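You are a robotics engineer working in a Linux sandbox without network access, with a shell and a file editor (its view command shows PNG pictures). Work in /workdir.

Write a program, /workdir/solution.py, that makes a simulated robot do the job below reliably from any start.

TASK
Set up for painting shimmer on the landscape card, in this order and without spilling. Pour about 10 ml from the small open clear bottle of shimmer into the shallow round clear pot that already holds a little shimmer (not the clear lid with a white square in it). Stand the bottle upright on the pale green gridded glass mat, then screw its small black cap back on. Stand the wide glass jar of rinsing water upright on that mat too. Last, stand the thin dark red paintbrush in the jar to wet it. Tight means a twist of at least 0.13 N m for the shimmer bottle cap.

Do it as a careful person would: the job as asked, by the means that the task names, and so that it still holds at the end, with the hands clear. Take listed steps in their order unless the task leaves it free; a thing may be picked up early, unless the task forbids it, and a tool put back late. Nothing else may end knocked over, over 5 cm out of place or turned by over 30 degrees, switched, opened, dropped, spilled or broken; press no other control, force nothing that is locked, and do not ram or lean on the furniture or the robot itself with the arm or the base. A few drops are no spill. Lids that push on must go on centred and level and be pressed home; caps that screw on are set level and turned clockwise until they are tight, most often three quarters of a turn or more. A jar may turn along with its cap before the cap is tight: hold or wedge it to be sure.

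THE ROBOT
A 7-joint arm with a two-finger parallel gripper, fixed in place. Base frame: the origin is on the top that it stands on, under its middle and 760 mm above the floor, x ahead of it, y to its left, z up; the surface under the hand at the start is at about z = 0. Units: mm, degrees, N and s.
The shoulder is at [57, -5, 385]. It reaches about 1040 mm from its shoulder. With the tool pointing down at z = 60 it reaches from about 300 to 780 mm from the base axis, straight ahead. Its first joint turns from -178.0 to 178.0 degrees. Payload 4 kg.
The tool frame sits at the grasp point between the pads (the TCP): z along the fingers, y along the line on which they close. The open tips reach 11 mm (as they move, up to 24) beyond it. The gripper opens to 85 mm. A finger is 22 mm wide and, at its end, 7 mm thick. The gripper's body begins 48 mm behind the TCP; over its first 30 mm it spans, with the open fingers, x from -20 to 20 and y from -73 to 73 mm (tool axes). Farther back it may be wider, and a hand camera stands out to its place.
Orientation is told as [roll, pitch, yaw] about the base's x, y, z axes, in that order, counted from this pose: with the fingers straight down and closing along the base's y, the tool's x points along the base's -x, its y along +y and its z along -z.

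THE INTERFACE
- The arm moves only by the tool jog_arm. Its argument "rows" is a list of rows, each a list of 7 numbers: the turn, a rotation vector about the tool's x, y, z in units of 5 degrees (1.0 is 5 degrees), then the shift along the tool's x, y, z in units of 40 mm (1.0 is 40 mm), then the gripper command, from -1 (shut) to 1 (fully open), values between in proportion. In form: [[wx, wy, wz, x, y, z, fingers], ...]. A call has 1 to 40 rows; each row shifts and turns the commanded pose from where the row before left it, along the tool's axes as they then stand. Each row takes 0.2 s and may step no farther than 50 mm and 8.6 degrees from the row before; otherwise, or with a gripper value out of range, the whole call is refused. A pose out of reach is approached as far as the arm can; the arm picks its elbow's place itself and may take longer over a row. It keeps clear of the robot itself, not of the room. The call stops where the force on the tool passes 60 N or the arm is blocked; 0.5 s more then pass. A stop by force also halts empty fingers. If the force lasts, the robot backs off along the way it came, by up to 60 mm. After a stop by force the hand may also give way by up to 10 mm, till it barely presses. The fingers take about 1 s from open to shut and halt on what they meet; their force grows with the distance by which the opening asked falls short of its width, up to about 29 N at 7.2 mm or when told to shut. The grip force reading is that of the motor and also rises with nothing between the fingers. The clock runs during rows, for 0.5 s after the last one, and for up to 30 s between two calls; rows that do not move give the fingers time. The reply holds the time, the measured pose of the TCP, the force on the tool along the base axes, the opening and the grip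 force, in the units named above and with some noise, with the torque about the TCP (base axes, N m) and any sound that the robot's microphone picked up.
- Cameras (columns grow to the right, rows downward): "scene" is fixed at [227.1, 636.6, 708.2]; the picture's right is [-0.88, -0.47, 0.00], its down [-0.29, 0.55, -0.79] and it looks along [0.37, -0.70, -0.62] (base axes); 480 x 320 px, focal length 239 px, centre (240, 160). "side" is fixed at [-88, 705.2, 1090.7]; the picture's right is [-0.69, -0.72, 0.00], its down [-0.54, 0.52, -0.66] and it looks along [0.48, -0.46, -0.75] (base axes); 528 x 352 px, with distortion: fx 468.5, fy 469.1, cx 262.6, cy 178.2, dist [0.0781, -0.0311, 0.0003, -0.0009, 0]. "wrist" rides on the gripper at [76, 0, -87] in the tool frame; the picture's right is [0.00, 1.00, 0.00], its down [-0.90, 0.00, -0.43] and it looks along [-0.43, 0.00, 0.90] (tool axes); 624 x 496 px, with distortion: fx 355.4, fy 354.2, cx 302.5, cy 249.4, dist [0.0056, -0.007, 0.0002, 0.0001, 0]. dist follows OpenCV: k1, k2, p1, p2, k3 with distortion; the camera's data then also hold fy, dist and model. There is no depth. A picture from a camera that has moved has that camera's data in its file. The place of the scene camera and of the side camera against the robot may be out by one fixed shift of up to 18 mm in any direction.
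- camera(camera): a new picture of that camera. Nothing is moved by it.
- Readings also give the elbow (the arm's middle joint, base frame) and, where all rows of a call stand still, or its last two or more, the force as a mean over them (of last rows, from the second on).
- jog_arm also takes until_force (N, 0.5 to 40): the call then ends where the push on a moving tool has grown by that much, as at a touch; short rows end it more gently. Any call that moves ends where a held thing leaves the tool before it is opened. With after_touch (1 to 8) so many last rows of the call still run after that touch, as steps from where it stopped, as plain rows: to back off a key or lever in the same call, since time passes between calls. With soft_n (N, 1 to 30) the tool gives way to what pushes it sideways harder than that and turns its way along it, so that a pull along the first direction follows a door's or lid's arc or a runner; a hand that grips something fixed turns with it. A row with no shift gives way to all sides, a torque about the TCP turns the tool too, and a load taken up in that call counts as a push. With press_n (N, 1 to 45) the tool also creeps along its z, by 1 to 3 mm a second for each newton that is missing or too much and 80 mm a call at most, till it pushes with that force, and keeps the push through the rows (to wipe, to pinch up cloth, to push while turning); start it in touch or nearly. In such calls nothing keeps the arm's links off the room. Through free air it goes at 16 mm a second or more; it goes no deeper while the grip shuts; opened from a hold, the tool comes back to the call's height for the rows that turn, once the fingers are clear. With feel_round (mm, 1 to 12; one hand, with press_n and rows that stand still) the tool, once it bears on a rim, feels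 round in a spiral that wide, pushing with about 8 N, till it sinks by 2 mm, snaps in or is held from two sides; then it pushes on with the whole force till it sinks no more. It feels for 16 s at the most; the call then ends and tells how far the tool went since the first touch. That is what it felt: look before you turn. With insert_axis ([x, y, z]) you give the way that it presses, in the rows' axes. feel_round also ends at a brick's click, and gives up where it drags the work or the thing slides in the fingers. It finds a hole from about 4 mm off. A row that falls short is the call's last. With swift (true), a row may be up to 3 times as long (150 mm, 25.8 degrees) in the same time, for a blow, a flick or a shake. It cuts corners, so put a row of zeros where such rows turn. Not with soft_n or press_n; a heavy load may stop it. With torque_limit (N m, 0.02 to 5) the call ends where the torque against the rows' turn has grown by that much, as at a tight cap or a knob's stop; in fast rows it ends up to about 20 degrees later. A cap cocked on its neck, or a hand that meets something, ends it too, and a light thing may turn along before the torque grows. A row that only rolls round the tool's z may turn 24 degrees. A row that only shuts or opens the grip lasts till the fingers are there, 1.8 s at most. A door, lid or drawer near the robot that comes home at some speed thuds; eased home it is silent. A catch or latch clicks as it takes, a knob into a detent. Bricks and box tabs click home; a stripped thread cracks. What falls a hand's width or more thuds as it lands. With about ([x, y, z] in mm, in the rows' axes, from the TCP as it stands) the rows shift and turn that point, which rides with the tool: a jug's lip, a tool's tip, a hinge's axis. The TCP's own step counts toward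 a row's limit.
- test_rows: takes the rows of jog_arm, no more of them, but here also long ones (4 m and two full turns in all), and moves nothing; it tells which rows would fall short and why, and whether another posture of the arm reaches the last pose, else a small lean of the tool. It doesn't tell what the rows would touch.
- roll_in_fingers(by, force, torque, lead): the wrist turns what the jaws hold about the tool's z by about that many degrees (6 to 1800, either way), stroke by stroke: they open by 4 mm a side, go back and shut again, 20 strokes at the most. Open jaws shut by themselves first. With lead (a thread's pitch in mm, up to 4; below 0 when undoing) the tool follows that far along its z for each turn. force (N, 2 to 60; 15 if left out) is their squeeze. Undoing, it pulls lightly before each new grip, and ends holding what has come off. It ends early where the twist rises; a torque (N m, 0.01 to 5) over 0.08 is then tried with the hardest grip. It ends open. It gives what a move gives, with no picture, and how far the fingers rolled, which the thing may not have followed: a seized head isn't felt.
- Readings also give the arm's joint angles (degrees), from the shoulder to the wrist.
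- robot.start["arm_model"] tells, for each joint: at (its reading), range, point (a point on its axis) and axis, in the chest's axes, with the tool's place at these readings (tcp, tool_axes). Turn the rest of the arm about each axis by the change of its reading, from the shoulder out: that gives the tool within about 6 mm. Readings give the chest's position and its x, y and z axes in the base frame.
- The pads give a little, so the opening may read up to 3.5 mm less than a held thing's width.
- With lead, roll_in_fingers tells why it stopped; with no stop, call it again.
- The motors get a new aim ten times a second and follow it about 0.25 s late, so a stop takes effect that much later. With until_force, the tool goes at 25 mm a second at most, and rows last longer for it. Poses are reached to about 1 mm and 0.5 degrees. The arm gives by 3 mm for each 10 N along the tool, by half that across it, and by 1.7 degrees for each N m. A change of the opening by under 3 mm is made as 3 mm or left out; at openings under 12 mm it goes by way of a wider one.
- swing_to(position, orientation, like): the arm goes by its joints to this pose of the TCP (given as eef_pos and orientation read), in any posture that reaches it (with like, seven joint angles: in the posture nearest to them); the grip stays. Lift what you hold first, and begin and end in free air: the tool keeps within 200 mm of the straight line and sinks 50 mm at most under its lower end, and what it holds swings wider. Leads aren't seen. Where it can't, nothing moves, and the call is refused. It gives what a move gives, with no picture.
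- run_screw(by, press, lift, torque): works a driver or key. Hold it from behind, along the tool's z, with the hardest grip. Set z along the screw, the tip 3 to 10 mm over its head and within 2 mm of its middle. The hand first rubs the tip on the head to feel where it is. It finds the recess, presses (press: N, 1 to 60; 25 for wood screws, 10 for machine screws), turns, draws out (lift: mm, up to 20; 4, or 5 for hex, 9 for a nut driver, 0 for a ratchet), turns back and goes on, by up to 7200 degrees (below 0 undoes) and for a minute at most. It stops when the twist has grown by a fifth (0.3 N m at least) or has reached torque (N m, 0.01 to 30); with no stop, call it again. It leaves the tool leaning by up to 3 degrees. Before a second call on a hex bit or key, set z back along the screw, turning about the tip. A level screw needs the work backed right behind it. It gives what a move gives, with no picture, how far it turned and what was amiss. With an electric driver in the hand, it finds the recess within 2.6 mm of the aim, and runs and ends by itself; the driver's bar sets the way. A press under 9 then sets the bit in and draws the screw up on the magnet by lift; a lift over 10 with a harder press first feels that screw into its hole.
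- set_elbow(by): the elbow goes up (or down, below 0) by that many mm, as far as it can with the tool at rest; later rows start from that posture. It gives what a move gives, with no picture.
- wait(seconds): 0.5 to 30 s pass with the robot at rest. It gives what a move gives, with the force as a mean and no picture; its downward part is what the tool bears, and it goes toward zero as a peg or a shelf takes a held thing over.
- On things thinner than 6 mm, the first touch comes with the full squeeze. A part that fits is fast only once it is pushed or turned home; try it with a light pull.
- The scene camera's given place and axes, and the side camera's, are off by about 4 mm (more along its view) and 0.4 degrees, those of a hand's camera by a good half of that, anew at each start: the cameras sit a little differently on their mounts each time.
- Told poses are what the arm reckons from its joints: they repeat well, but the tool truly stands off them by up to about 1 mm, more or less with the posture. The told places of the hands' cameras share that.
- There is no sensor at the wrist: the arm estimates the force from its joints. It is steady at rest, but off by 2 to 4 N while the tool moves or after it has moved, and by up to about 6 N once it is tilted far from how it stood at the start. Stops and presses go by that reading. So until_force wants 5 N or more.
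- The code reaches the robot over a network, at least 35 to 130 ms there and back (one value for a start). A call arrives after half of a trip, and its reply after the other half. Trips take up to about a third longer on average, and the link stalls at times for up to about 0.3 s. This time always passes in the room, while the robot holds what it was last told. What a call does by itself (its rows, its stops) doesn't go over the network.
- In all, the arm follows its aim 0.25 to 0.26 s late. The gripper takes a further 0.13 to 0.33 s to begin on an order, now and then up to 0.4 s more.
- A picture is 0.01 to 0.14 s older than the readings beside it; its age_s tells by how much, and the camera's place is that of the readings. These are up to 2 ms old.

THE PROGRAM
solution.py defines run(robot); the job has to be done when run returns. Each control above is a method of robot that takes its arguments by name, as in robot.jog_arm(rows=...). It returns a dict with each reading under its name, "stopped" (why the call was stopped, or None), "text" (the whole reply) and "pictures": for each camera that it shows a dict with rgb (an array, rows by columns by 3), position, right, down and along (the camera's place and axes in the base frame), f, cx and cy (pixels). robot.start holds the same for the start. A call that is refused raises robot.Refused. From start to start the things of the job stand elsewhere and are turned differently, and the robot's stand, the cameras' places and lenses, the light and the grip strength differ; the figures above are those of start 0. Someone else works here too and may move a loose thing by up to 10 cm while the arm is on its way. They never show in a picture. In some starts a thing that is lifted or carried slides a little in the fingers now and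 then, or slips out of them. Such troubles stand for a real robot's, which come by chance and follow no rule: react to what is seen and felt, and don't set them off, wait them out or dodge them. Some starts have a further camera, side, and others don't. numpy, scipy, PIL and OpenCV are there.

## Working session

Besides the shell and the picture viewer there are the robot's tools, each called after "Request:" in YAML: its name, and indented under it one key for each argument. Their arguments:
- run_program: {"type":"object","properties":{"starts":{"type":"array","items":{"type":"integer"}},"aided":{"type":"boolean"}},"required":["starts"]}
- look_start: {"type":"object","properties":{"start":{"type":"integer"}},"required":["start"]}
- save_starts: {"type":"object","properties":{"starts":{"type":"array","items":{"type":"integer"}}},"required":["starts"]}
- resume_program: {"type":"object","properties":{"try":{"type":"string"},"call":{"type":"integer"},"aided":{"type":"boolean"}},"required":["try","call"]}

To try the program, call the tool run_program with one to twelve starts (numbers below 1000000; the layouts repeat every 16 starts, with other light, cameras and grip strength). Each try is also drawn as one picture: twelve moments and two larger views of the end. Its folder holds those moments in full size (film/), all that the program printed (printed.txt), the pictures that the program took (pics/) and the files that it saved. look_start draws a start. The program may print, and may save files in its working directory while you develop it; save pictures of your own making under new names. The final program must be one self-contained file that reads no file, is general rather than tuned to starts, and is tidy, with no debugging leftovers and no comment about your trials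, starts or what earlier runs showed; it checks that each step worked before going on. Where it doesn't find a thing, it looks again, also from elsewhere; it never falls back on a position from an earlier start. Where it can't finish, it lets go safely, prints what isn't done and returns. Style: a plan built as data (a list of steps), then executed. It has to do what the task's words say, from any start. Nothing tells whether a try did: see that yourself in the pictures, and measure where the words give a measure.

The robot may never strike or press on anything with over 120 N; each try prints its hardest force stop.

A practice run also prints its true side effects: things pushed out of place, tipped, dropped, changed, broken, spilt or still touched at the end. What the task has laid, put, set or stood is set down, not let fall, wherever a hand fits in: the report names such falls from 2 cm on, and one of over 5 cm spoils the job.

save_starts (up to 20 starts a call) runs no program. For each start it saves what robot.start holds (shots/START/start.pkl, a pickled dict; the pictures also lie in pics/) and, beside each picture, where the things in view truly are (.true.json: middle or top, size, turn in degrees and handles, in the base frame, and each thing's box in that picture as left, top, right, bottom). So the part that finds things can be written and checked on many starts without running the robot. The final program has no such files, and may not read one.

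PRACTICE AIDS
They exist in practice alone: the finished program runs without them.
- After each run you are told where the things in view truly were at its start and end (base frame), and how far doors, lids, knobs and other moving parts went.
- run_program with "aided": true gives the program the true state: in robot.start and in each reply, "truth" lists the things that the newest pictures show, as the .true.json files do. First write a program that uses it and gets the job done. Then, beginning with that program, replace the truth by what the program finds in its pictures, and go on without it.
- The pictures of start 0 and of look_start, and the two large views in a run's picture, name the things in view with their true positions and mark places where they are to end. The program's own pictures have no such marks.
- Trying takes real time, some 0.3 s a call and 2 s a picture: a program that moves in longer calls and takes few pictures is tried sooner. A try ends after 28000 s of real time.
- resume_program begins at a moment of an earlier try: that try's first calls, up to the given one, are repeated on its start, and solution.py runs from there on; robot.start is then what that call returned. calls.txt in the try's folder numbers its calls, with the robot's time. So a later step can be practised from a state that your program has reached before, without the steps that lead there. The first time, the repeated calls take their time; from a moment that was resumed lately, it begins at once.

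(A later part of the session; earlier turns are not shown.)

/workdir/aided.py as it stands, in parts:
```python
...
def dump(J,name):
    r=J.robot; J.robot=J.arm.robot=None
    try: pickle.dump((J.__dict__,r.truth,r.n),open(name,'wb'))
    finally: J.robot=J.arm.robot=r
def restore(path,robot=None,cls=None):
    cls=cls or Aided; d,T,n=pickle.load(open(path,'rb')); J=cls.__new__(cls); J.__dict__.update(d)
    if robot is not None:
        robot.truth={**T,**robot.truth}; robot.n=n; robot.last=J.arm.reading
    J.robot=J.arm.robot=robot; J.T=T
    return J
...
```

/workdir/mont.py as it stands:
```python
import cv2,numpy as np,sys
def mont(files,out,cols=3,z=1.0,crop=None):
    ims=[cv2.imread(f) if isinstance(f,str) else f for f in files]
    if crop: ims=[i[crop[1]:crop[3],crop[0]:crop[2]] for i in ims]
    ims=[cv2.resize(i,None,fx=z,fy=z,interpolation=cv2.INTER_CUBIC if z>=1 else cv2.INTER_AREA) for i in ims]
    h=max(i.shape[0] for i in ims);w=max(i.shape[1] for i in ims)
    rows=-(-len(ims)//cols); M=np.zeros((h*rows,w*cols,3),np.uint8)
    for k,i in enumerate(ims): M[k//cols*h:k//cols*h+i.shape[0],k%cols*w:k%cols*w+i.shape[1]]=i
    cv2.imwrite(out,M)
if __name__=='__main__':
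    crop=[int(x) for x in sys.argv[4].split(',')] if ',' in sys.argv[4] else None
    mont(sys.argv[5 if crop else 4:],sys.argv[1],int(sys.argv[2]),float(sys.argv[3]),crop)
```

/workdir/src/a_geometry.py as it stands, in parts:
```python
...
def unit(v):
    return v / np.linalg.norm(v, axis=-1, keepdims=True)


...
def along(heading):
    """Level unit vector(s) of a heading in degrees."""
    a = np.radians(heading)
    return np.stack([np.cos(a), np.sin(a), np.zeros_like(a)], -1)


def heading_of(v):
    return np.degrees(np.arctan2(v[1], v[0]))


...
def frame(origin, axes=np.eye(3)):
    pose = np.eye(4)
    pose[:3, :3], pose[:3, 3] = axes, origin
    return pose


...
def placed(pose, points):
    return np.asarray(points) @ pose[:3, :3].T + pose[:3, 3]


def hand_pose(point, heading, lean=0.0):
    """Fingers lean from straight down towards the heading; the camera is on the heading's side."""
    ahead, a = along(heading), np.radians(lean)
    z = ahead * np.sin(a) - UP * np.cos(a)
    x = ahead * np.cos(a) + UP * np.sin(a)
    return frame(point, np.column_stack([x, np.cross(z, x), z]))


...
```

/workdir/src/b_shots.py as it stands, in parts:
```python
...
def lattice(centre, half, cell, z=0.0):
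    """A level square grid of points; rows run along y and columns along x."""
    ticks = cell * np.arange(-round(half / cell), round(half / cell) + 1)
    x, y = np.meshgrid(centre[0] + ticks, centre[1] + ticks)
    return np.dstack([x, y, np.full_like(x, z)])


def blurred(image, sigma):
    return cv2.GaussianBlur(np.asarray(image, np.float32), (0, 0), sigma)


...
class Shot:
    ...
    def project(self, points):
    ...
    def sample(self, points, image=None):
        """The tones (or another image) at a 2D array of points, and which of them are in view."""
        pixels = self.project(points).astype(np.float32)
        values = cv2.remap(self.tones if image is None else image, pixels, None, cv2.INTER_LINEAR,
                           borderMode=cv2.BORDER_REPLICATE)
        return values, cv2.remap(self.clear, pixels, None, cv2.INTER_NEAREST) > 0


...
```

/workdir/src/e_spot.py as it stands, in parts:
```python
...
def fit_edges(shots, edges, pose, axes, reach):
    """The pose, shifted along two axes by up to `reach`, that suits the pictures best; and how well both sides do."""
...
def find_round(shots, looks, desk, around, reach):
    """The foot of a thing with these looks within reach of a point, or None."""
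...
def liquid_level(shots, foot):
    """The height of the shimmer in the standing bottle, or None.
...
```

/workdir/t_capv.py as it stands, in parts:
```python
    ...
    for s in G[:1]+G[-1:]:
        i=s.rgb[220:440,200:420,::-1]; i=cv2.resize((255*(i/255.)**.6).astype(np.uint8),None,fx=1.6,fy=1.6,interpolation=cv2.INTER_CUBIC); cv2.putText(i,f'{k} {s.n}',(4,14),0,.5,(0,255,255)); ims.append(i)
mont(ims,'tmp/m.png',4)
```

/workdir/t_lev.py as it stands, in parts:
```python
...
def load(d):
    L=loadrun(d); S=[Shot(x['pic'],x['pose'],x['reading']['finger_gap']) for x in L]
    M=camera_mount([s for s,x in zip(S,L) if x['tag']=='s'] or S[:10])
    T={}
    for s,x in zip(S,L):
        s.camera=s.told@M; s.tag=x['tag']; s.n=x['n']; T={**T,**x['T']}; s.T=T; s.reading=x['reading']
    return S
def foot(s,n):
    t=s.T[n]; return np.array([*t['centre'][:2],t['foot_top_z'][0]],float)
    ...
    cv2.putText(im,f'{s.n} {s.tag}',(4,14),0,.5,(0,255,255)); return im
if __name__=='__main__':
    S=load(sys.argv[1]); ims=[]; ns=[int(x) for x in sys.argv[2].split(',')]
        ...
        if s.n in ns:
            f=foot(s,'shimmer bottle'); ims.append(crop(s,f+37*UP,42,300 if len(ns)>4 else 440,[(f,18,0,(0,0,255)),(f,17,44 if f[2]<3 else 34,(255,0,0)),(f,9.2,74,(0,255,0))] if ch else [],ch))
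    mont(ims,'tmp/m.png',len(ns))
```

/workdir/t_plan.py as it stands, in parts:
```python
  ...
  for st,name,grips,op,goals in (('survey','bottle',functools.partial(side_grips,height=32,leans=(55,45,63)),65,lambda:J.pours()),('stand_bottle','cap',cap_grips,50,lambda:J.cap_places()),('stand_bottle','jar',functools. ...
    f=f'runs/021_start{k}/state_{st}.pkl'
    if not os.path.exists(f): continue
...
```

View /workdir/tmp/m.png

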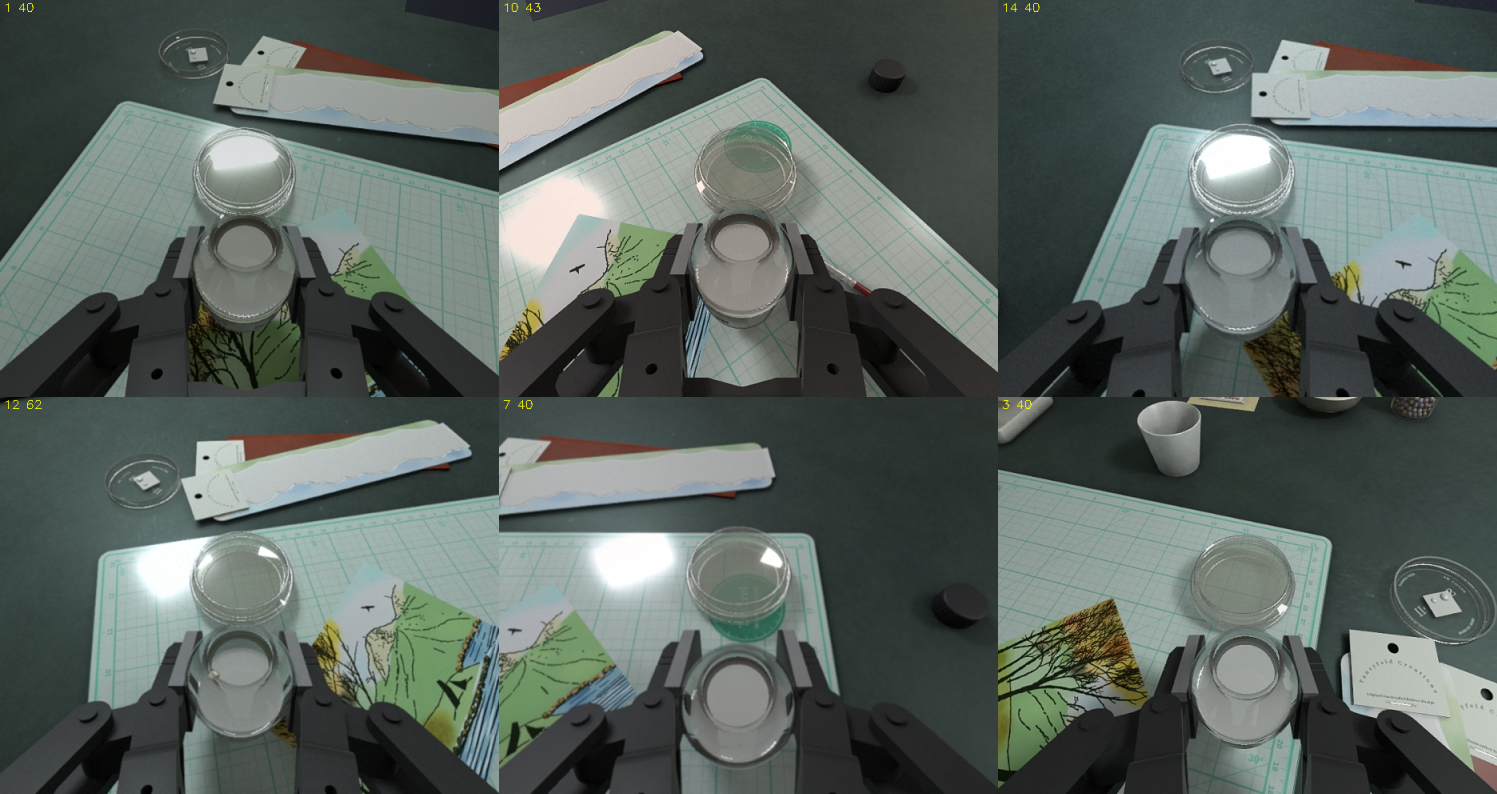

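```bash
cd /workdir; cat > t_res.py <<'E'
from t_lev import *
ims=[]
for k in range(4,16):
    S=load(f'runs/021_start{k}')
    fs=[s for s in S if s.tag.endswith('bottle:close_views') or 'bottle' in s.tag and 'close' in s.tag]
    held=[s for s in S if 30<s.reading['finger_gap']<40]
    if not held: continue
    before=[s for s in S if s.n<held[0].n and 'bottle' in s.tag][-2:]; after=[s for s in S if s.n>held[-1].n and 'bottle' in s.tag][:2]
    tilts=[np.degrees(np.arccos(np.clip((s.tool[:3,:3]@held[0].tool[:3,:3].T)[2,2],-1,1))) for s in held]
    l0=liquid_level(before,foot(before[-1],'shimmer bottle')) if before else None; l1=liquid_level(after,foot(after[-1],'shimmer bottle')) if after else None
    print(k,np.round(tilts,1),l0,l1,l1 and round(l1-(27.9-1.79*(max(tilts)-83)),2))
    if k in (7,12,15):
        for s in held[:6]:
            i=s.rgb[200:460,190:420,::-1].copy(); cv2.putText(i,f'{k} {s.n}',(4,14),0,.5,(0,255,255)); ims.append(i)
mont(ims,'tmp/m.png',6)
E
python t_res.py
```

```text
4 [ 0.   0.4 29.9 50.1 80.4 80.3  0.4] 44.970632340110505 32.69167048472601 0.14
5 [ 0.   0.3 30.  49.8 80.7 80.7  0.3] 45.60346585204894 32.43804725391785 0.42
6 [ 0.   0.3 29.8 50.2 81.5 81.5  0.3] 38.29454601982729 31.53057187826033 0.95
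7 [ 0.   0.2 29.9 49.8 82.9 82.8  0.2] 34.23087091746983 27.364557724952242 -0.71
8 [ 0.   0.1 29.7 49.9 80.9 80.8  0.1] 42.57855136420415 30.08263052808898 -1.57
9 [ 0.   0.1 30.1 50.1 83.1 83.1  0.3] 34.096926398188685 27.61919965885095 -0.1
10 [ 0.   0.4 30.1 49.8 85.5 85.5  0.4] 39.21955717008384 24.867990821952404 1.44
11 [ 0.   0.2 29.9 49.9 85.7 85.7  0.2] 36.27438273713765 22.0257112078625 -1.04
12 [ 0.   0.2 29.8 49.9 83.6 83.6  0.2] 34.83888592731903 25.188876634355562 -1.64
13 [ 0.   0.1 30.1 50.1 85.5 85.4  0.3] 36.18039466868268 21.572051531785352 -1.85
14 [ 0.   0.1 30.  50.3 80.2 80.2  0.4] 38.41324278067157 32.97302596510488 0.06
15 [ 0.   0.3 29.7 50.2 84.4 84.4  0.4] 44.89118492043067 26.277315142431874 0.88
```

View /workdir/tmp/m.png

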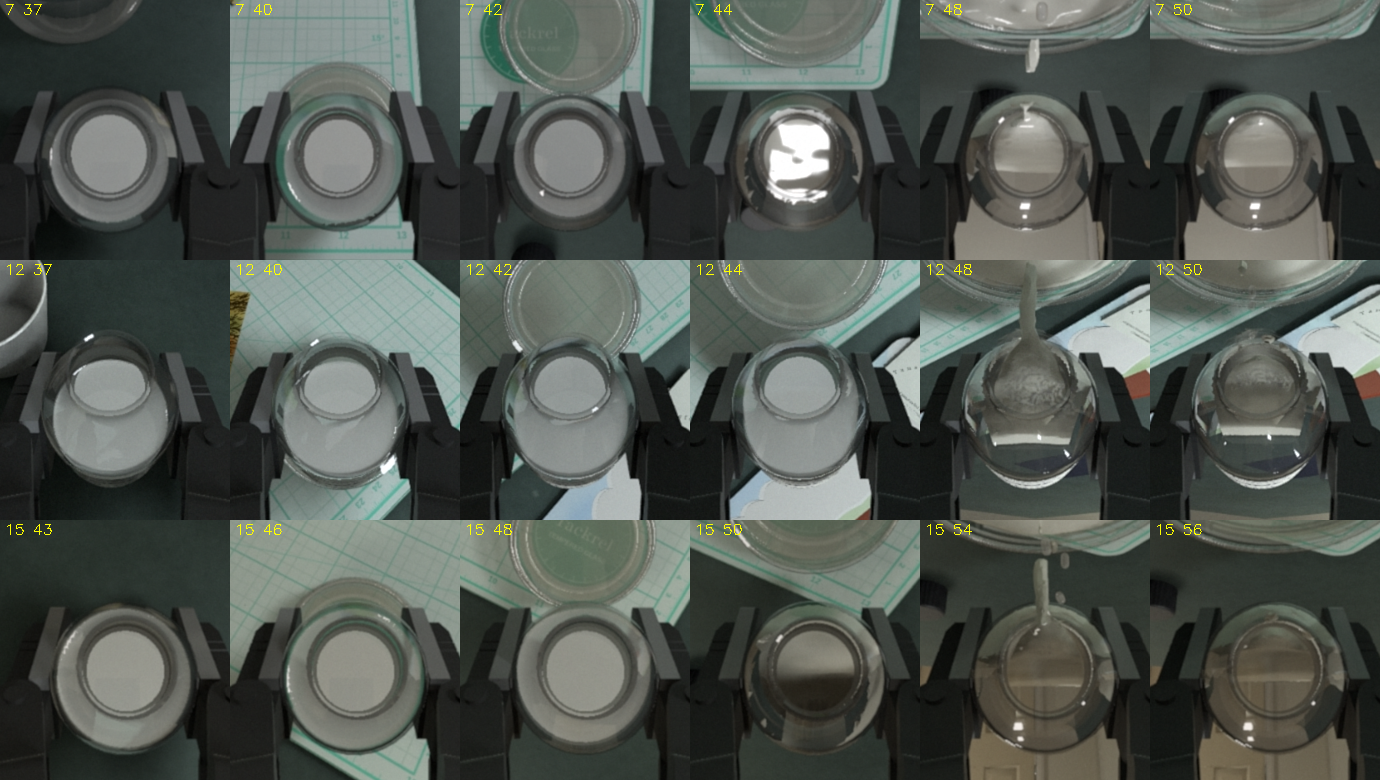

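```bash
cd /workdir; cat > t_res2.py <<'E'
from dev import *
R21={4:.14,5:.42,6:.95,7:-.71,8:-1.57,9:-.1,10:1.44,11:-1.04,12:-1.64,13:-1.85,14:.06,15:.88}
R25={0:[2.06,2.39],2:[-.96],3:[1.49],4:[.19],5:[-.75],6:[.78],7:[5.2,-.39],10:[-1.26],11:[-.37],12:[1.9,1.98],14:[1.56]}
rows=[]
def P(d):
    for f in sorted(glob.glob(f'{d}/*_wrist.pkl')):
        x=pickle.load(open(f,'rb')); r=x['reading']; x['pose']=frame(r['eef_pos'],Rotation.from_euler('xyz',r['orientation'],degrees=True).as_matrix()@FINGERS_DOWN); x['T']={t['name']:t for t in x['truth'] or []}; yield x
def row(tag,x,res):
    h=heading_of(x['pose'][:3,2]); b=x['T']['shimmer bottle']; lean=np.degrees(np.arccos(-x['pose'][2,2]))
    rows.append((tag,round((h-b['yaw'])%360),round(h),round(lean),res,[round(q) for q in x['reading']['joint angles']]))
for k,res in R21.items():
    held=[x for x in P(f'runs/021_start{k}') if 30<x['reading']['finger_gap']<40]; row(f'21/{k}',held[1],res)
for k,rs in R25.items():
    for x,res in zip([x for x in P(f'runs/025_start{k}') if x['tag']=='pour:bring'],rs): row(f'25/{k}',x,res)
for r in sorted(rows,key=lambda r:r[1]): print(*r)
a=np.array([(r[1],r[2],r[4]) for r in rows if r[4]<4],float)
for col in (0,1):
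  for n in range(1,25):
    A=np.c_[np.ones(len(a)),np.cos(np.radians(n*a[:,col])),np.sin(np.radians(n*a[:,col]))]; c=np.linalg.lstsq(A,a[:,2],rcond=None)[0]; s=(a[:,2]-A@c).std()
    if s<1.1: print(col,n,c.round(2),round(s,2))
print(a[:,2].std())
E
python t_res2.py
```

```text
25/0 5 87 55 2.06 [14, 79, 45, 111, 85, -99, 1]
21/13 12 -30 45 -1.85 [37, 66, -29, 103, -87, -70, 19]
21/11 35 18 55 -1.04 [87, 79, -42, 116, -82, -97, -4]
21/15 68 118 45 0.88 [29, 81, 54, 70, -87, 100, 154]
25/11 75 139 55 -0.37 [-14, 104, -70, 112, 62, 40, 64]
25/3 83 106 55 1.49 [30, 76, 27, 78, 89, -80, -31]
25/6 95 -160 45 0.78 [24, 101, -85, 72, 55, 93, 105]
25/12 95 109 55 1.9 [-14, 99, -72, 80, -142, -40, -102]
21/12 100 139 55 -1.64 [24, 86, -8, 39, -42, 85, 129]
21/6 105 140 55 0.95 [68, 77, 42, 124, 86, -96, 13]
21/5 166 104 55 0.42 [-5, 103, -63, 134, 161, 38, -55]
25/5 166 104 55 -0.75 [-16, 102, -54, 136, -12, -30, 126]
21/10 224 -64 55 1.44 [35, 79, -42, 91, -104, -98, 2]
25/10 232 -34 55 -1.26 [45, 81, -42, 113, -88, -97, -9]
25/7 254 0 55 5.2 [28, 88, -45, 127, 133, 108, -166]
21/7 274 90 45 -0.71 [36, 74, 51, 103, 78, -90, -24]
25/0 276 -33 55 2.39 [56, 71, -22, 109, -95, -75, -1]
25/7 294 -30 55 -0.39 [38, 84, -48, 97, 103, 101, -166]
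21/9 297 -5 55 -0.1 [29, 73, -26, 128, -48, -86, 5]
21/8 318 13 55 -1.57 [79, 79, -44, 110, -79, -98, 5]
25/2 338 91 55 -0.96 [53, 80, 34, 134, 54, -99, 2]
21/14 339 -19 55 0.06 [40, 83, -49, 84, -69, -95, 32]
25/14 339 11 55 1.56 [33, 85, -48, 116, -44, -97, 28]
21/4 351 -2 55 0.14 [59, 81, -45, 86, -72, -92, 30]
25/4 351 28 55 0.19 [55, 80, -41, 117, -47, -92, 21]
25/12 351 -11 55 1.98 [54, 87, -53, 80, -69, -100, 31]
1.2492141529777832
```

```bash
cd /workdir; cat >> t_res2.py <<'E'
print()
for k,res in sorted(R21.items(),key=lambda r:r[1]):
    held=[x for x in P(f'runs/021_start{k}') if 30<x['reading']['finger_gap']<40]
    t=[np.degrees(np.arccos(np.clip((x['pose'][:3,:3]@held[0]['pose'][:3,:3].T)[2,2],-1,1))) for x in held]
    print(k,res,[(round(float(a),1),x['T']['shimmer bottle']['tilt']) for a,x in zip(t,held)])
E
python t_res2.py | tail -12; grep -A12 "pour:bring" runs/025_start12/log.txt | grep -E "jog|wait" | cut -c1-130
```

```text
13 -1.85 [(0.0, 0), (0.1, 0), (30.1, 30), (50.1, 50), (85.5, 85), (85.4, 85), (0.3, 0)]
12 -1.64 [(0.0, 0), (0.2, 0), (29.8, 30), (49.9, 50), (83.6, 84), (83.6, 83), (0.2, 0)]
8 -1.57 [(0.0, 0), (0.1, 0), (29.7, 30), (49.9, 50), (80.9, 81), (80.8, 81), (0.1, 0)]
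11 -1.04 [(0.0, 0), (0.2, 0), (29.9, 30), (49.9, 50), (85.7, 86), (85.7, 86), (0.2, 0)]
7 -0.71 [(0.0, 0), (0.2, 0), (29.9, 30), (49.8, 50), (82.9, 83), (82.8, 83), (0.2, 0)]
9 -0.1 [(0.0, 0), (0.1, 0), (30.1, 30), (50.1, 50), (83.1, 83), (83.1, 83), (0.3, 0)]
14 0.06 [(0.0, 0), (0.1, 0), (30.0, 30), (50.3, 50), (80.2, 80), (80.2, 80), (0.4, 0)]
4 0.14 [(0.0, 0), (0.4, 0), (29.9, 30), (50.1, 50), (80.4, 80), (80.3, 80), (0.4, 0)]
5 0.42 [(0.0, 0), (0.3, 0), (30.0, 30), (49.8, 50), (80.7, 81), (80.7, 81), (0.3, 0)]
15 0.88 [(0.0, 0), (0.3, 0), (29.7, 30), (50.2, 50), (84.4, 85), (84.4, 85), (0.4, 0)]
6 0.95 [(0.0, 0), (0.3, 0), (29.8, 30), (50.2, 50), (81.5, 82), (81.5, 82), (0.3, 0)]
10 1.44 [(0.0, 0), (0.4, 0), (30.1, 30), (49.8, 50), (85.5, 85), (85.5, 85), (0.4, 1)]
#39 jog_arm  21 t 86.0 [482.3, 426.2, 51.5] [0.4, -18.2, -70.8] F [-2.9, 0.8, -1.4] M [-0.22, -0.43, -0.09] gap 36.5 39.3 q [41, 7
#40 jog_arm  20 t 90.5 [483.0, 426.4, 52.4] [0.1, -30.0, -70.8] F [-3.3, 0.5, -0.2] M [-0.04, -0.28, 0.09] gap 36.5 39.5 q [49, 80
#41 wait {'seconds': 20.0} 0 t 111.1 [483.0, 426.5, 52.6] [0.1, -30.0, -70.8] F [-3.4, 0.4, 0.0] M [-0.02, -0.28, 0.1] gap 36.5 40
#42 jog_arm  25 t 116.6 [491.5, 402.0, 51.6] [-0.4, 55.1, -70.8] F [-2.0, -1.4, -4.0] M [0.47, 0.12, -0.54] gap 36.5 39.8 q [-14, 
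#43 jog_arm  4 t 118.2 [491.5, 401.9, 71.7] [-0.4, 55.0, -70.9] F [-2.4, -1.4, -4.3] M [0.45, 0.07, -0.51] gap 36.5 39.6 q [-14, 9
#44 jog_arm  18 t 122.3 [354.9, 518.3, 71.5] [-0.2, 55.1, -30.9] F [0.4, -1.2, -2.5] M [0.13, 0.34, -0.38] gap 36.5 40.0 q [16, 99
#45 jog_arm {'until_force': 6.0} 17 t 125.8 [355.2, 518.2, 36.5] [-0.2, 55.1, -30.9] F [-1.5, -1.1, -1.2] M [0.21, 0.35, -0.13] ga
#46 jog_arm  1 t 127.2 [355.2, 518.2, 36.4] [-0.2, 55.1, -31.0] F [-1.5, -0.8, -2.0] M [0.23, 0.36, -0.13] gap 64.8 0.0 q [17, 102
#47 jog_arm  6 t 128.9 [415.4, 482.8, 85.4] [-0.1, 55.1, -30.9] F [0.5, 0.2, -1.3] M [-0.07, 0.47, -0.11] gap 64.8 0.0 q [15, 98, 
#63 jog_arm  23 t 161.0 [418.6, 483.5, 52.4] [-0.6, -23.4, 169.8] F [0.7, -0.1, -0.6] M [-0.04, 0.19, -0.22] gap 36.0 40.0 q [24, 
#64 jog_arm  13 t 164.1 [419.3, 482.9, 51.7] [0.2, -31.0, 169.4] F [-0.6, -0.4, -0.3] M [0.08, -0.13, -0.34] gap 36.0 40.5 q [26, 
#65 wait {'seconds': 20.0} 0 t 184.7 [419.5, 482.9, 52.0] [0.2, -31.0, 169.4] F [-0.6, -0.3, -0.4] M [0.07, -0.12, -0.33] gap 36.0
#66 jog_arm  25 t 190.2 [393.0, 487.6, 51.4] [0.3, 54.8, 169.6] F [-4.6, -3.2, -0.9] M [0.47, -0.41, 0.41] gap 36.0 39.5 q [55, 86
#67 jog_arm  4 t 191.8 [392.5, 487.4, 71.0] [0.2, 54.7, 169.6] F [-5.2, -2.9, -1.4] M [0.25, -0.54, 0.2] gap 36.0 39.7 q [54, 85, 
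#68 jog_arm  8 t 193.9 [354.8, 518.0, 71.2] [0.3, 54.7, 169.6] F [-4.8, -5.2, 0.5] M [0.52, -0.27, 0.63] gap 36.0 39.6 q [60, 86, 
#69 jog_arm {'until_force': 6.0} 17 t 197.5 [355.6, 518.3, 37.4] [0.2, 54.7, 169.6] F [-4.5, -2.2, 0.2] M [0.28, -0.3, 0.36] gap 3
#70 jog_arm  1 t 198.9 [354.7, 517.6, 37.3] [0.2, 54.7, 169.6] F [-4.3, -2.9, -0.5] M [0.44, -0.35, 0.28] gap 65.5 0.1 q [61, 89, 
#71 jog_arm  6 t 200.6 [286.2, 530.5, 85.4] [0.2, 54.7, 169.6] F [-3.7, -2.1, 0.2] M [0.36, -0.23, 0.04] gap 65.5 0.1 q [70, 83, -
```

```bash
cd /workdir; cat > t_hold.py <<'E'
from t_lev import *
def build():
    D=[]
    for run,ks in (('021',range(4,16)),('025',(0,1,2,3,4,5,6,7,10,11,12,14))):
        for k in ks:
            S=load(f'runs/{run}_start{k}')
            for s in S:
                if 30<s.reading['finger_gap']<40:
                    if run=='021' and not any(d[0].startswith(f'21/{k}/') for d in D): lean=np.degrees(np.arccos(-s.tool[2,2]))
                    if run=='025': lean=np.degrees(np.arccos(-s.tool[2,2]))
                    lean=min((45,55,63),key=lambda l:abs(l-lean))
                    pose=s.tool@np.linalg.inv(hand_pose(32*UP,0.,lean)); t=s.T['shimmer bottle']
                    off=placed(np.linalg.inv(pose),t['centre'])-37*UP
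                    s.T=None; D.append((f'{run[1:]}/{k}/{s.n}',s,pose,off))
    pickle.dump(D,open('tmp/held.pkl','wb'))
if not os.path.exists('tmp/held.pkl'): build()
D=pickle.load(open('tmp/held.pkl','rb'))
if __name__=='__main__':
    ims=[]
    for name,s,pose,off in D[::5][:18]:
        i=s.rgb[...,::-1].copy(); i=cv2.resize(i,None,fx=2,fy=2,interpolation=cv2.INTER_CUBIC)
        for r,z,c in ((9.2,74,(0,0,255)),(7.6,74,(0,255,0)),(9.2,61.5,(255,0,0)),(18.5,51.5,(255,0,255))):
            for p in s.project(placed(pose,r*along(np.arange(0,360,15.))+z*UP)): cv2.circle(i,(int(2*p[0]+1),int(2*p[1]+1)),1,c,-1)
        c=(2*s.project(placed(pose,58*UP))).astype(int); i=i[c[1]-165:c[1]+165,c[0]-150:c[0]+150].copy(); cv2.putText(i,name,(4,14),0,.5,(0,255,255)); ims.append(i)
    mont(ims,'tmp/m.png',6); print(len(D))
E
python t_hold.py
```

```text
103
```

View /workdir/tmp/m.png

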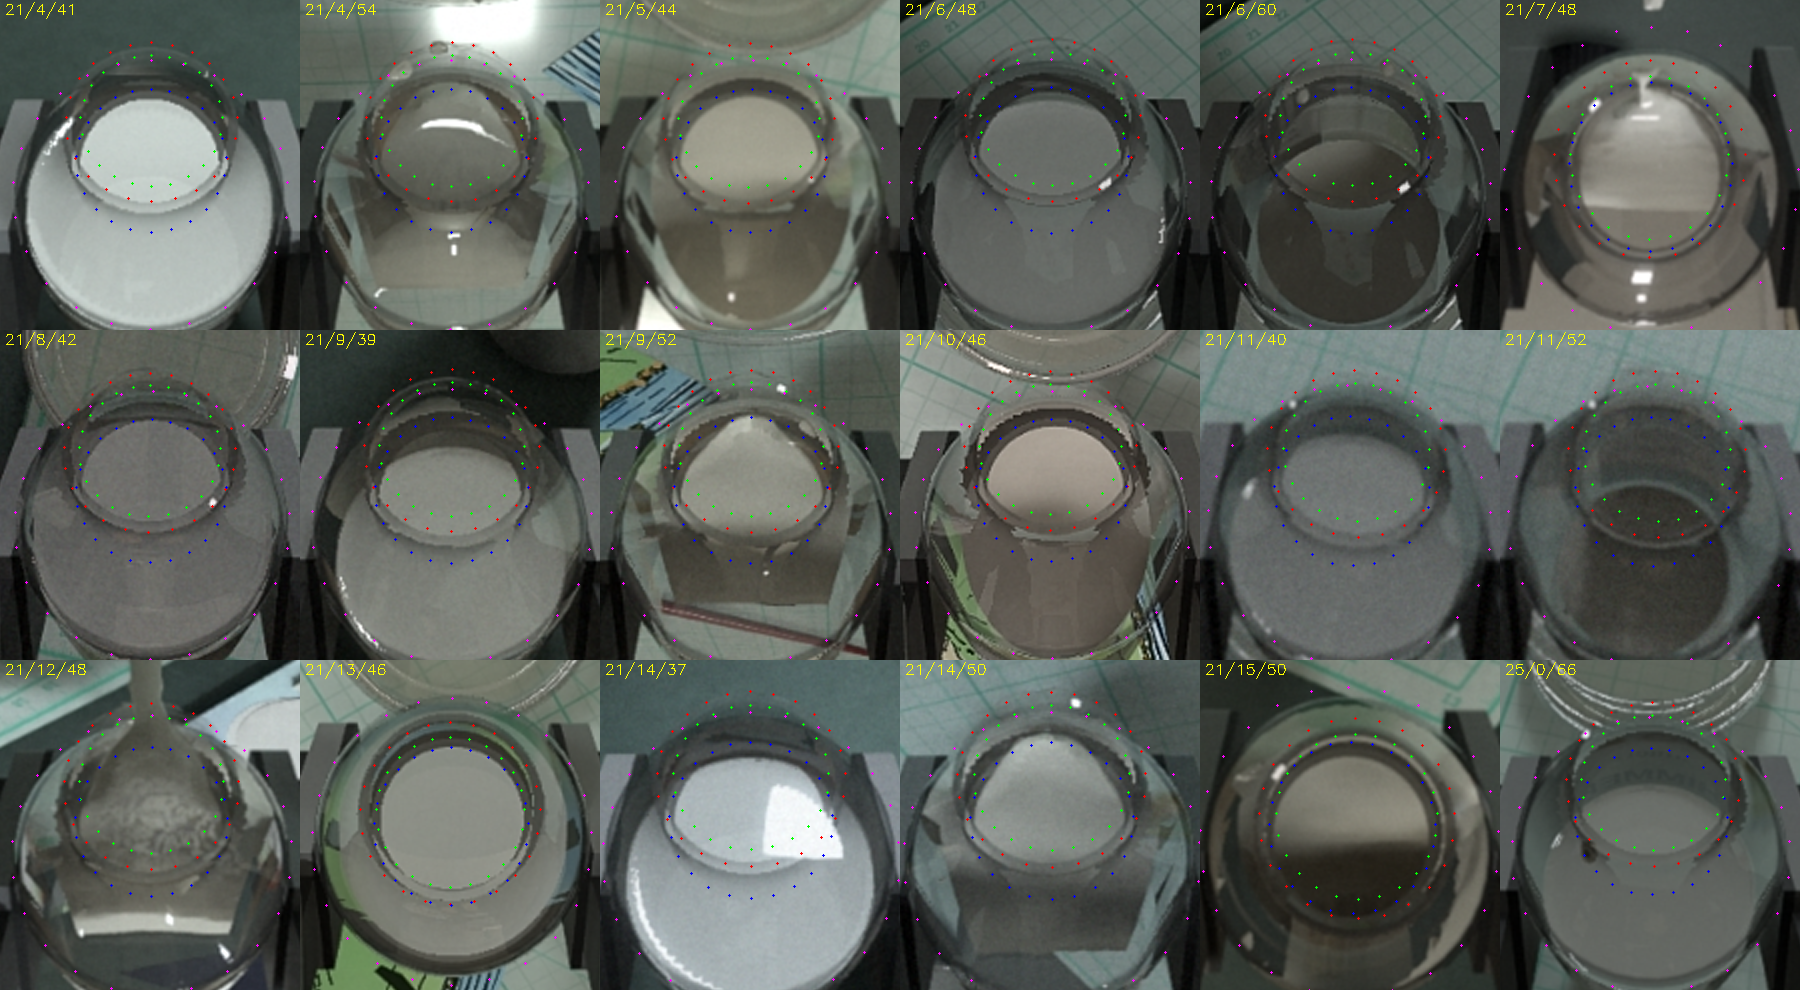

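```bash
cd /workdir; cat > t_hold2.py <<'E'
from t_hold import *
def neck_slide(before,after,grasp,span=120):
    slides=lattice((0,0),10,0.5)[...,[0,2,1]].reshape(-1,3)
    ring=np.arange(6.5,12,0.15)[:,None,None]*along(180+np.linspace(-span,span,30))+74*UP
    def edges(shot,slides):
        points=placed(shot.tool@grasp,ring.reshape(-1,3)+slides[:,None])
        tones=shot.sample(points,blurred(shot.tones[...,0],0.8))[0].reshape(len(slides),*ring.shape[:2])
        e=np.tanh(np.abs(np.gradient(tones,axis=1))/0.03)
        return unit((e-e.mean(1,keepdims=True)).reshape(len(slides),-1))
    like=edges(after,slides)@edges(before,np.zeros((1,3)))[0]
    return slides[like.argmax()],like.max(),like[len(like)//2]
for span in (120,170):
  print(span)
  for k in range(4,16):
    L=[d for d in D if d[0].startswith(f'21/{k}/')]; ref=L[0]; grasp=np.linalg.inv(ref[1].tool)@ref[2]
    out=[]
    for name,s,pose,off in L[1:]:
        sl,m,z=neck_slide(ref[1],s,grasp,span); out.append(f'{sl[0]:4.1f},{sl[2]:4.1f} {m:.2f}')
    print(k,' | '.join(out), (L[-1][3]-ref[3]).round(0))
E
python t_hold2.py
```

```text
120
4  0.0, 0.0 0.63 |  0.0,-0.5 0.61 |  0.5,-1.0 0.61 |  0.0, 0.0 0.44 |  0.0, 0.0 0.52 |  0.0,-0.5 0.37 [ 0. -0. -0.]
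5  0.0, 0.0 0.65 |  0.0, 0.0 0.51 |  0.0, 0.0 0.50 |  0.0,-0.5 0.43 |  0.5,-1.0 0.39 | -0.5, 1.5 0.33 [-1. -0. -0.]
6  0.0, 0.0 0.60 |  0.0, 0.0 0.54 |  0.0, 0.0 0.46 |  0.0,-0.5 0.40 |  0.0,-0.5 0.47 |  0.0,-1.0 0.41 [ 1. -1. -1.]
7  0.0,-5.0 0.72 |  0.0,-5.5 0.67 |  2.0,-7.5 0.26 |  0.0,-6.0 0.59 |  0.0,-6.0 0.58 |  0.0,-6.0 0.34 [ 0. -1. -7.]
8  0.0, 0.0 0.59 |  0.0, 0.0 0.52 |  0.0, 0.5 0.56 |  0.0, 0.5 0.51 |  0.0, 0.5 0.52 |  0.0, 0.0 0.51 [ 0. -1.  0.]
9  0.0, 0.0 0.51 |  0.0, 0.0 0.47 |  0.0, 0.0 0.57 | -0.5, 2.0 0.44 |  2.0,-3.5 0.39 |  0.5,-1.5 0.39 [-0.  0. -1.]
10  0.0, 0.0 0.50 |  0.0, 0.0 0.46 |  0.0, 0.0 0.49 | 10.0,-3.0 0.23 | -1.0, 9.5 0.25 |  0.0, 0.0 0.42 [-1. -2. -2.]
11  0.0, 0.0 0.57 |  0.0, 0.5 0.47 |  0.0, 0.0 0.51 |  0.0, 0.0 0.45 |  0.0, 0.0 0.44 |  0.0, 0.0 0.32 [ 1.  0. -0.]
12 -0.5, 0.0 0.65 | -0.5,-0.5 0.61 | -0.5,-0.5 0.60 | -0.5, 0.0 0.35 | -1.0, 1.5 0.45 | -0.5,-0.5 0.42 [-1. -0.  0.]
13  0.0,-0.5 0.71 |  0.0, 0.0 0.69 |  0.0,-0.5 0.29 |  0.0, 0.0 0.26 |  0.0, 0.0 0.22 |  0.0,-0.5 0.33 [-0. -0.  0.]
14  0.0, 0.0 0.53 |  0.0,-0.5 0.46 |  0.0, 0.0 0.51 |  0.0,-0.5 0.50 |  0.0, 0.0 0.50 |  0.0,-0.5 0.31 [-0.  1. -0.]
15  0.0, 0.0 0.80 |  0.0,-0.5 0.77 |  0.0, 0.5 0.37 |  0.0, 2.0 0.47 |  0.0,-1.5 0.53 |  0.0, 0.0 0.66 [-1. -1.  0.]
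170
4  0.0, 0.0 0.63 |  0.0,-0.5 0.61 |  0.0, 0.5 0.54 | -0.5, 2.0 0.38 |  0.0, 0.0 0.53 |  0.0, 0.0 0.40 [ 0. -0. -0.]
5  0.0, 0.0 0.62 |  0.0, 0.0 0.49 |  0.0, 0.0 0.45 | -0.5, 1.5 0.39 |  1.0,-4.0 0.34 |  0.0,-0.5 0.34 [-1. -0. -0.]
6  0.0, 0.0 0.59 |  0.0, 0.0 0.53 |  0.0, 0.0 0.37 | -0.5, 1.0 0.32 |  0.0, 0.0 0.45 |  0.0,-0.5 0.40 [ 1. -1. -1.]
7  0.0,-5.0 0.64 | -0.5,-8.5 0.58 |  0.0,-4.5 0.25 |  0.0,-5.0 0.53 |  0.0,-5.5 0.56 |  0.0,-4.0 0.34 [ 0. -1. -7.]
8  0.0, 0.0 0.54 |  0.0, 0.0 0.52 |  0.0, 0.5 0.38 |  0.0, 0.5 0.38 |  0.0, 0.5 0.42 |  0.0, 0.0 0.49 [ 0. -1.  0.]
9  0.0,-0.5 0.47 |  0.0, 0.0 0.40 |  0.0,-0.5 0.47 | -0.5, 1.5 0.42 | -0.5, 1.5 0.37 |  0.0, 0.5 0.33 [-0.  0. -1.]
10  0.0, 0.0 0.43 |  0.0, 0.0 0.48 |  0.0, 0.0 0.36 |  2.0, 7.5 0.27 |  2.0, 7.5 0.28 |  0.0, 0.0 0.39 [-1. -2. -2.]
11  0.0, 0.0 0.59 |  0.0, 0.0 0.57 |  0.0, 0.5 0.44 | -1.5, 6.5 0.30 |  0.0, 0.0 0.43 | -0.5, 0.5 0.37 [ 1.  0. -0.]
12 -0.5, 0.0 0.60 | -0.5,-0.5 0.52 | -0.5,-0.5 0.51 | -0.5, 0.5 0.33 | -1.0, 2.0 0.37 | -0.5, 0.0 0.40 [-1. -0.  0.]
13  0.0, 0.0 0.64 |  0.0, 0.0 0.61 |  0.0, 0.5 0.34 |  0.5,-1.0 0.23 |  0.0, 0.0 0.24 |  0.0,-0.5 0.32 [-0. -0.  0.]
14  0.0,-0.5 0.42 |  0.0,-0.5 0.48 |  0.0, 0.0 0.46 |  0.0,-0.5 0.38 |  0.0, 0.0 0.46 |  5.5,-4.5 0.31 [-0.  1. -0.]
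15  0.0, 0.0 0.74 |  0.0, 0.0 0.62 |  0.0, 0.0 0.34 |  0.0, 0.0 0.38 |  0.5, 1.5 0.46 |  0.0, 0.0 0.55 [-1. -1.  0.]
```

```bash
cd /workdir; for k in 4 5 11; do echo "== $k"; grep -B4 -A3 -m1 "^Setback" runs/025_start$k/log.txt | cut -c1-420; grep -m14 -E "line [0-9]+, in" runs/025_start$k/trace.txt | sed 's/.*line/line/' | head -7 | tr '\n' ';'; echo; done; tail -12 runs/025_start4/log.txt | cut -c1-300
```

```text
== 4
#176 jog_arm  1 t 447.3 [186.4, 459.5, 164.7] [-0.9, 63.2, -139.1] F [2.7, 0.8, 0.4] M [-0.4, -0.22, -0.11] gap 85.2 0.1 q [87, 62, -25, 134, -60, -89, -1] mean force: [2.84, 0.63, 0.7]
#177 jog_arm  19 t 451.7 [263.0, 405.6, 254.5] [0.1, -25.1, 114.9] F [1.2, -0.9, 0.2] M [0.04, -0.18, -0.01] gap 85.2 0.0 q [4, 46, -70, 112, -142, -38, 26]
#178 camera wrist wet_brush:close_views
#179 jog_arm  18 t 455.6 [103.8, 379.9, 194.8] [-11.2, 42.7, -159.6] F [2.0, 1.0, 2.1] M [-0.13, 0.13, -0.13] gap 85.2 0.0 q [86, 44, -43, 136, -88, -71, 0] out of reach, approached as far as the arm can: row 16 (row 16: the arm would meet the robot's body; short by 12.0 mm and 7.0 degrees)
Setback: the arm did not get through (out of reach).
#180 wait {'seconds': 1} 0 t 457.3 [103.8, 379.9, 194.7] [-11.3, 42.7, -159.7] F [2.0, 0.9, 2.0] M [-0.11, 0.12, -0.12] gap 85.2 0.0 q [86, 44, -43, 136, -88, -71, 0] mean force: [2.06, 0.89, 2.05]
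#181 jog_arm  16 t 461.1 [263.3, 405.6, 254.2] [0.0, -25.2, 114.5] F [0.7, -1.6, 1.5] M [-0.16, -0.34, -0.15] gap 85.2 0.1 q [4, 45, -69, 112, -143, -37, 26]
#182 camera wrist wet_brush:close_views
line 276, in perform;line 248, in brush_in_jar;line 113, in close_views;line 100, in visit;line 79, in take;line 289, in move;line 276, in perform;
== 5
#6 camera wrist s:views
#7 jog_arm  22 t 15.2 [42.6, 332.5, 365.5] [0.3, -15.3, -164.3] F [-1.0, -0.5, 0.1] M [0.12, -0.19, -0.02] gap 85.2 0.1 q [91, 10, 13, 105, -16, 73, -56]
#8 camera wrist s:views
#9 jog_arm  8 t 16.2 [42.9, 332.5, 365.4] [0.2, -15.3, -164.3] F [-0.9, -0.4, 0.1] M [0.11, -0.19, -0.02] gap 85.2 0.0 q [91, 10, 13, 105, -16, 73, -56] stops so far: 1 stopped in row 2: the arm was blocked (arm near the robot's body); the commanded pose is now the measured one
Setback: the arm did not get through (stopped in row 2: the arm was blocked (arm near the robot's body); the commanded pose is now the measured one).
#10 wait {'seconds': 1} 0 t 17.8 [42.9, 332.5, 365.4] [0.2, -15.3, -164.3] F [-1.0, -0.6, 0.1] M [0.13, -0.2, -0.03] gap 85.2 0.0 q [91, 10, 13, 105, -16, 73, -56] mean force: [-0.95, -0.5, 0.13] stops so far: 1
#11 jog_arm  17 t 22.3 [257.8, 438.5, 303.9] [-0.1, -7.4, -49.8] F [-0.1, -1.0, 0.8] M [0.2, -0.04, -0.2] gap 85.2 0.0 q [66, 31, -7, 84, 10, 69, 55] stops so far: 1
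#12 camera wrist s:views
line 279, in perform;line 75, in survey;line 64, in sweep;line 57, in views;line 100, in visit;line 79, in take;line 289, in move;
== 11
#38 jog_arm  1 t 89.2 [475.3, 559.0, 32.5] [0.1, 45.1, -106.5] F [0.0, 0.9, 0.1] M [-0.25, -0.11, -0.03] gap 36.4 27.8 q [8, 101, -77, 91, 132, 40, -45] mean force: [-0.55, -0.45, -0.11]
#39 jog_arm  7 t 93.1 [474.8, 558.4, 68.1] [0.1, 45.1, -106.5] F [-0.6, -0.8, 0.1] M [-0.03, -0.21, -0.1] gap 36.0 28.1 q [8, 97, -79, 93, 128, 42, -44]
#40 jog_arm  32 t 100.1 [199.1, 359.7, 68.8] [-0.2, 45.2, -41.4] F [-0.7, -0.8, -2.4] M [0.42, -0.05, -0.13] gap 35.6 28.1 q [-8, 95, -72, 117, 71, 39, 46] mean force: [-0.51, -0.76, -1.64]
#41 jog_arm  3 t 101.2 [197.7, 360.4, 58.5] [0.4, 45.0, -41.0] F [-2.3, -4.7, 13.8] M [0.16, -0.33, -0.27] gap 35.6 27.9 q [-8, 95, -70, 117, 73, 38, 46]
Setback: the arm did not get through (out of reach).
#42 wait {'seconds': 1} 0 t 102.9 [197.9, 360.5, 58.5] [0.4, 45.0, -41.0] F [-1.9, -4.6, 13.6] M [0.21, -0.31, -0.27] gap 35.6 27.5 q [-8, 95, -70, 117, 73, 38, 46] mean force: [-2.17, -4.67, 13.63]
#43 jog_arm  4 t 105.0 [198.4, 359.2, 72.2] [0.4, 44.9, -41.0] F [-2.5, -1.5, -1.3] M [0.33, -0.38, -0.53] gap 35.6 28.2 q [-8, 94, -72, 118, 72, 39, 45]
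#44 jog_arm {'until_force': 6.0} 25 t 106.9 [199.0, 359.9, 58.4] [0.4, 45.0, -41.1] F [1.8, -0.8, -0.5] M [0.41, 0.08, 0.13] gap 35.6 28.3 q [-8, 96, -70, 117, 73, 38, 46] stopped in row 7: the force on the tool changed by as much as was asked; the commanded pose now lies on the row's line, as far along as the tool got
line 279, in perform;line 74, in pour;line 248, in bring;line 289, in move;
#188 wait {'seconds': 1} 0 t 476.0 [102.4, 379.7, 194.6] [-10.2, 42.6, -158.5] F [1.9, 0.9, 1.3] M [-0.29, 0.13, -0.1] gap 85.2 0.0 q [88, 43, -41, 136, -88, -70, 1] mean force: [1.93, 0.92, 1.26]
#189 jog_arm  16 t 479.8 [263.0, 405.5, 254.7] [-0.4, -25.3, 114.8] F [1.6, -0.5, 1.7] M [-0.21, -0.12, 0.04] gap 85.2 0.0 q [5, 43, -67, 112, -146, -35, 30]
#190 camera wrist wet_brush:close_views
#191 jog_arm  18 t 483.7 [103.7, 381.1, 194.3] [-11.3, 42.9, -159.8] F [1.4, 1.0, 0.6] M [-0.36, 0.08, -0.06] gap 85.2 0.0 q [89, 43, -39, 136, -88, -69, 0] out of reach, approached as far as the arm can: row 16 (row 16: the arm would meet the robot's body; short by 12.0 mm and 8.0 degrees)
Setback: the arm did not get through (out of reach).
#192 wait {'seconds': 1} 0 t 485.4 [103.9, 381.1, 194.5] [-11.3, 42.8, -159.9] F [1.4, 1.0, 0.6] M [-0.35, 0.08, -0.05] gap 85.2 0.1 q [89, 43, -39, 136, -88, -69, 0] mean force: [1.39, 0.97, 0.58]
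#193 jog_arm  16 t 489.2 [262.7, 405.1, 254.8] [-0.1, -25.2, 114.6] F [1.0, -0.3, 1.6] M [-0.13, -0.21, -0.03] gap 85.2 0.0 q [5, 43, -66, 112, -148, -35, 31]
#194 camera wrist wet_brush:close_views
#195 jog_arm  18 t 493.1 [104.0, 379.5, 195.7] [-11.0, 42.5, -159.6] F [0.9, 1.9, 1.2] M [-0.21, -0.01, -0.43] gap 85.2 0.2 q [89, 42, -38, 136, -88, -67, 0] out of reach, approached as far as the arm can: row 16 (row 16: the arm would meet the robot's body; short by 12.0 mm and 8.0 degrees)
Setback: the arm did not get through (out of reach).
#196 wait {'seconds': 1} 0 t 494.8 [104.0, 379.6, 195.8] [-11.0, 42.4, -159.7] F [0.9, 2.0, 1.2] M [-0.22, -0.01, -0.44] gap 85.2 0.1 q [89, 42, -38, 136, -88, -67, 0] mean force: [0.94, 1.9, 1.19]
survey #24 72s; pour #60 174s; stand_bottle #60 0s; seat_cap #91 50s; screw_cap #131 70s; stand_jar #153 156s; Setback: the arm did not get through (out of reach).; Setback: the arm did not get through (out of reach).; Setback: the arm did not get through (out of reach).; Setback: the arm did not ge
```

```bash
cd /workdir; cat > t_ver.py <<'E'
from t_lev import *
from aided import restore
import aided
rng=np.random.default_rng(0)
for k in (0,1,2,3,4,5,6,7,10,11,12,14):
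    S=load(f'runs/025_start{k}'); J=restore(f'runs/025_start{k}/state_survey.pkl'); out=[]
    for s in S:
        for tag,name,lk in (('pour:bring','clear shimmer pot',POT),('seat_cap:bring','shimmer bottle',BOTTLE),('wet_brush:bring','rinsing jar',JAR)):
            if s.tag==tag and sum(o.startswith(tag[:4]) for o in out)<2:
                f=foot(s,name); DEBUG.clear(); find_round([s],lk,J.desk,f,6); m=max(DEBUG,key=lambda d:d[0]) if DEBUG else (0,0)
                fm=[fit_edges([s],lk.edges,frame(f+d*along(a)),np.eye(3)[:2],3)[1] for d,a in ((15,0),(15,120),(15,240),(40,60),(40,180),(40,300),(90,0),(90,90),(90,180),(90,270))]
                out.append(f'{tag[:4]} m{m[0]:.2f} l{m[1]:.2f} e{fit_edges([s],lk.edges,frame(f),np.eye(3)[:2],3)[1]:.2f} false {max(fm):.2f}')
    print(k,' | '.join(out))
E
python t_ver.py
```

```text
0 pour m0.67 l0.99 e0.67 false 0.42 | pour m0.67 l0.88 e0.67 false 0.44 | seat m0.90 l0.98 e0.85 false 0.46
1 pour m0.74 l0.27 e0.74 false 0.45 | pour m0.91 l0.24 e0.91 false 0.46
2 pour m0.81 l0.97 e0.81 false 0.34 | seat m0.85 l0.95 e0.85 false 0.55 | seat m0.86 l0.95 e0.86 false 0.60 | wet_ m1.07 l0.94 e1.07 false 0.39
3 pour m0.83 l0.96 e0.83 false 0.40 | seat m0.85 l0.99 e0.85 false 0.49 | seat m0.78 l1.00 e0.78 false 0.53
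4 pour m0.75 l0.95 e0.75 false 0.38 | seat m0.84 l0.95 e0.73 false 0.82 | wet_ m1.04 l0.98 e1.04 false 0.20
5 pour m0.72 l0.95 e0.72 false 0.42 | seat m0.99 l0.95 e0.99 false 0.33 | wet_ m0.88 l0.91 e0.88 false 0.29
6 pour m0.65 l0.91 e0.65 false 0.22 | seat m0.84 l0.96 e0.84 false 0.43 | seat m0.79 l0.93 e0.79 false 0.63 | wet_ m1.01 l0.98 e1.01 false 0.16
7 pour m0.99 l0.80 e0.99 false 0.34 | pour m0.70 l0.82 e0.70 false 0.51 | seat m0.95 l0.95 e0.95 false 0.46 | wet_ m1.02 l0.91 e1.02 false 0.20
10 pour m0.66 l0.44 e0.66 false 0.40 | seat m0.88 l0.98 e0.88 false 0.53 | seat m0.89 l0.97 e0.89 false 0.52 | wet_ m0.92 l0.99 e0.92 false 0.28
11 pour m0.90 l0.86 e0.90 false 0.41 | seat m0.81 l0.91 e0.81 false 0.42 | wet_ m1.02 l0.95 e1.02 false 0.24
12 pour m0.77 l0.94 e0.77 false 0.49 | pour m0.46 l0.73 e0.46 false 0.41 | seat m0.98 l0.96 e0.98 false 0.58 | wet_ m1.02 l0.98 e1.02 false 0.23
14 pour m0.88 l0.49 e0.88 false 0.40 | seat m0.96 l0.99 e0.96 false 0.52 | seat m0.97 l0.98 e0.97 false 0.52 | wet_ m1.06 l0.98 e1.06 false 0.26
```

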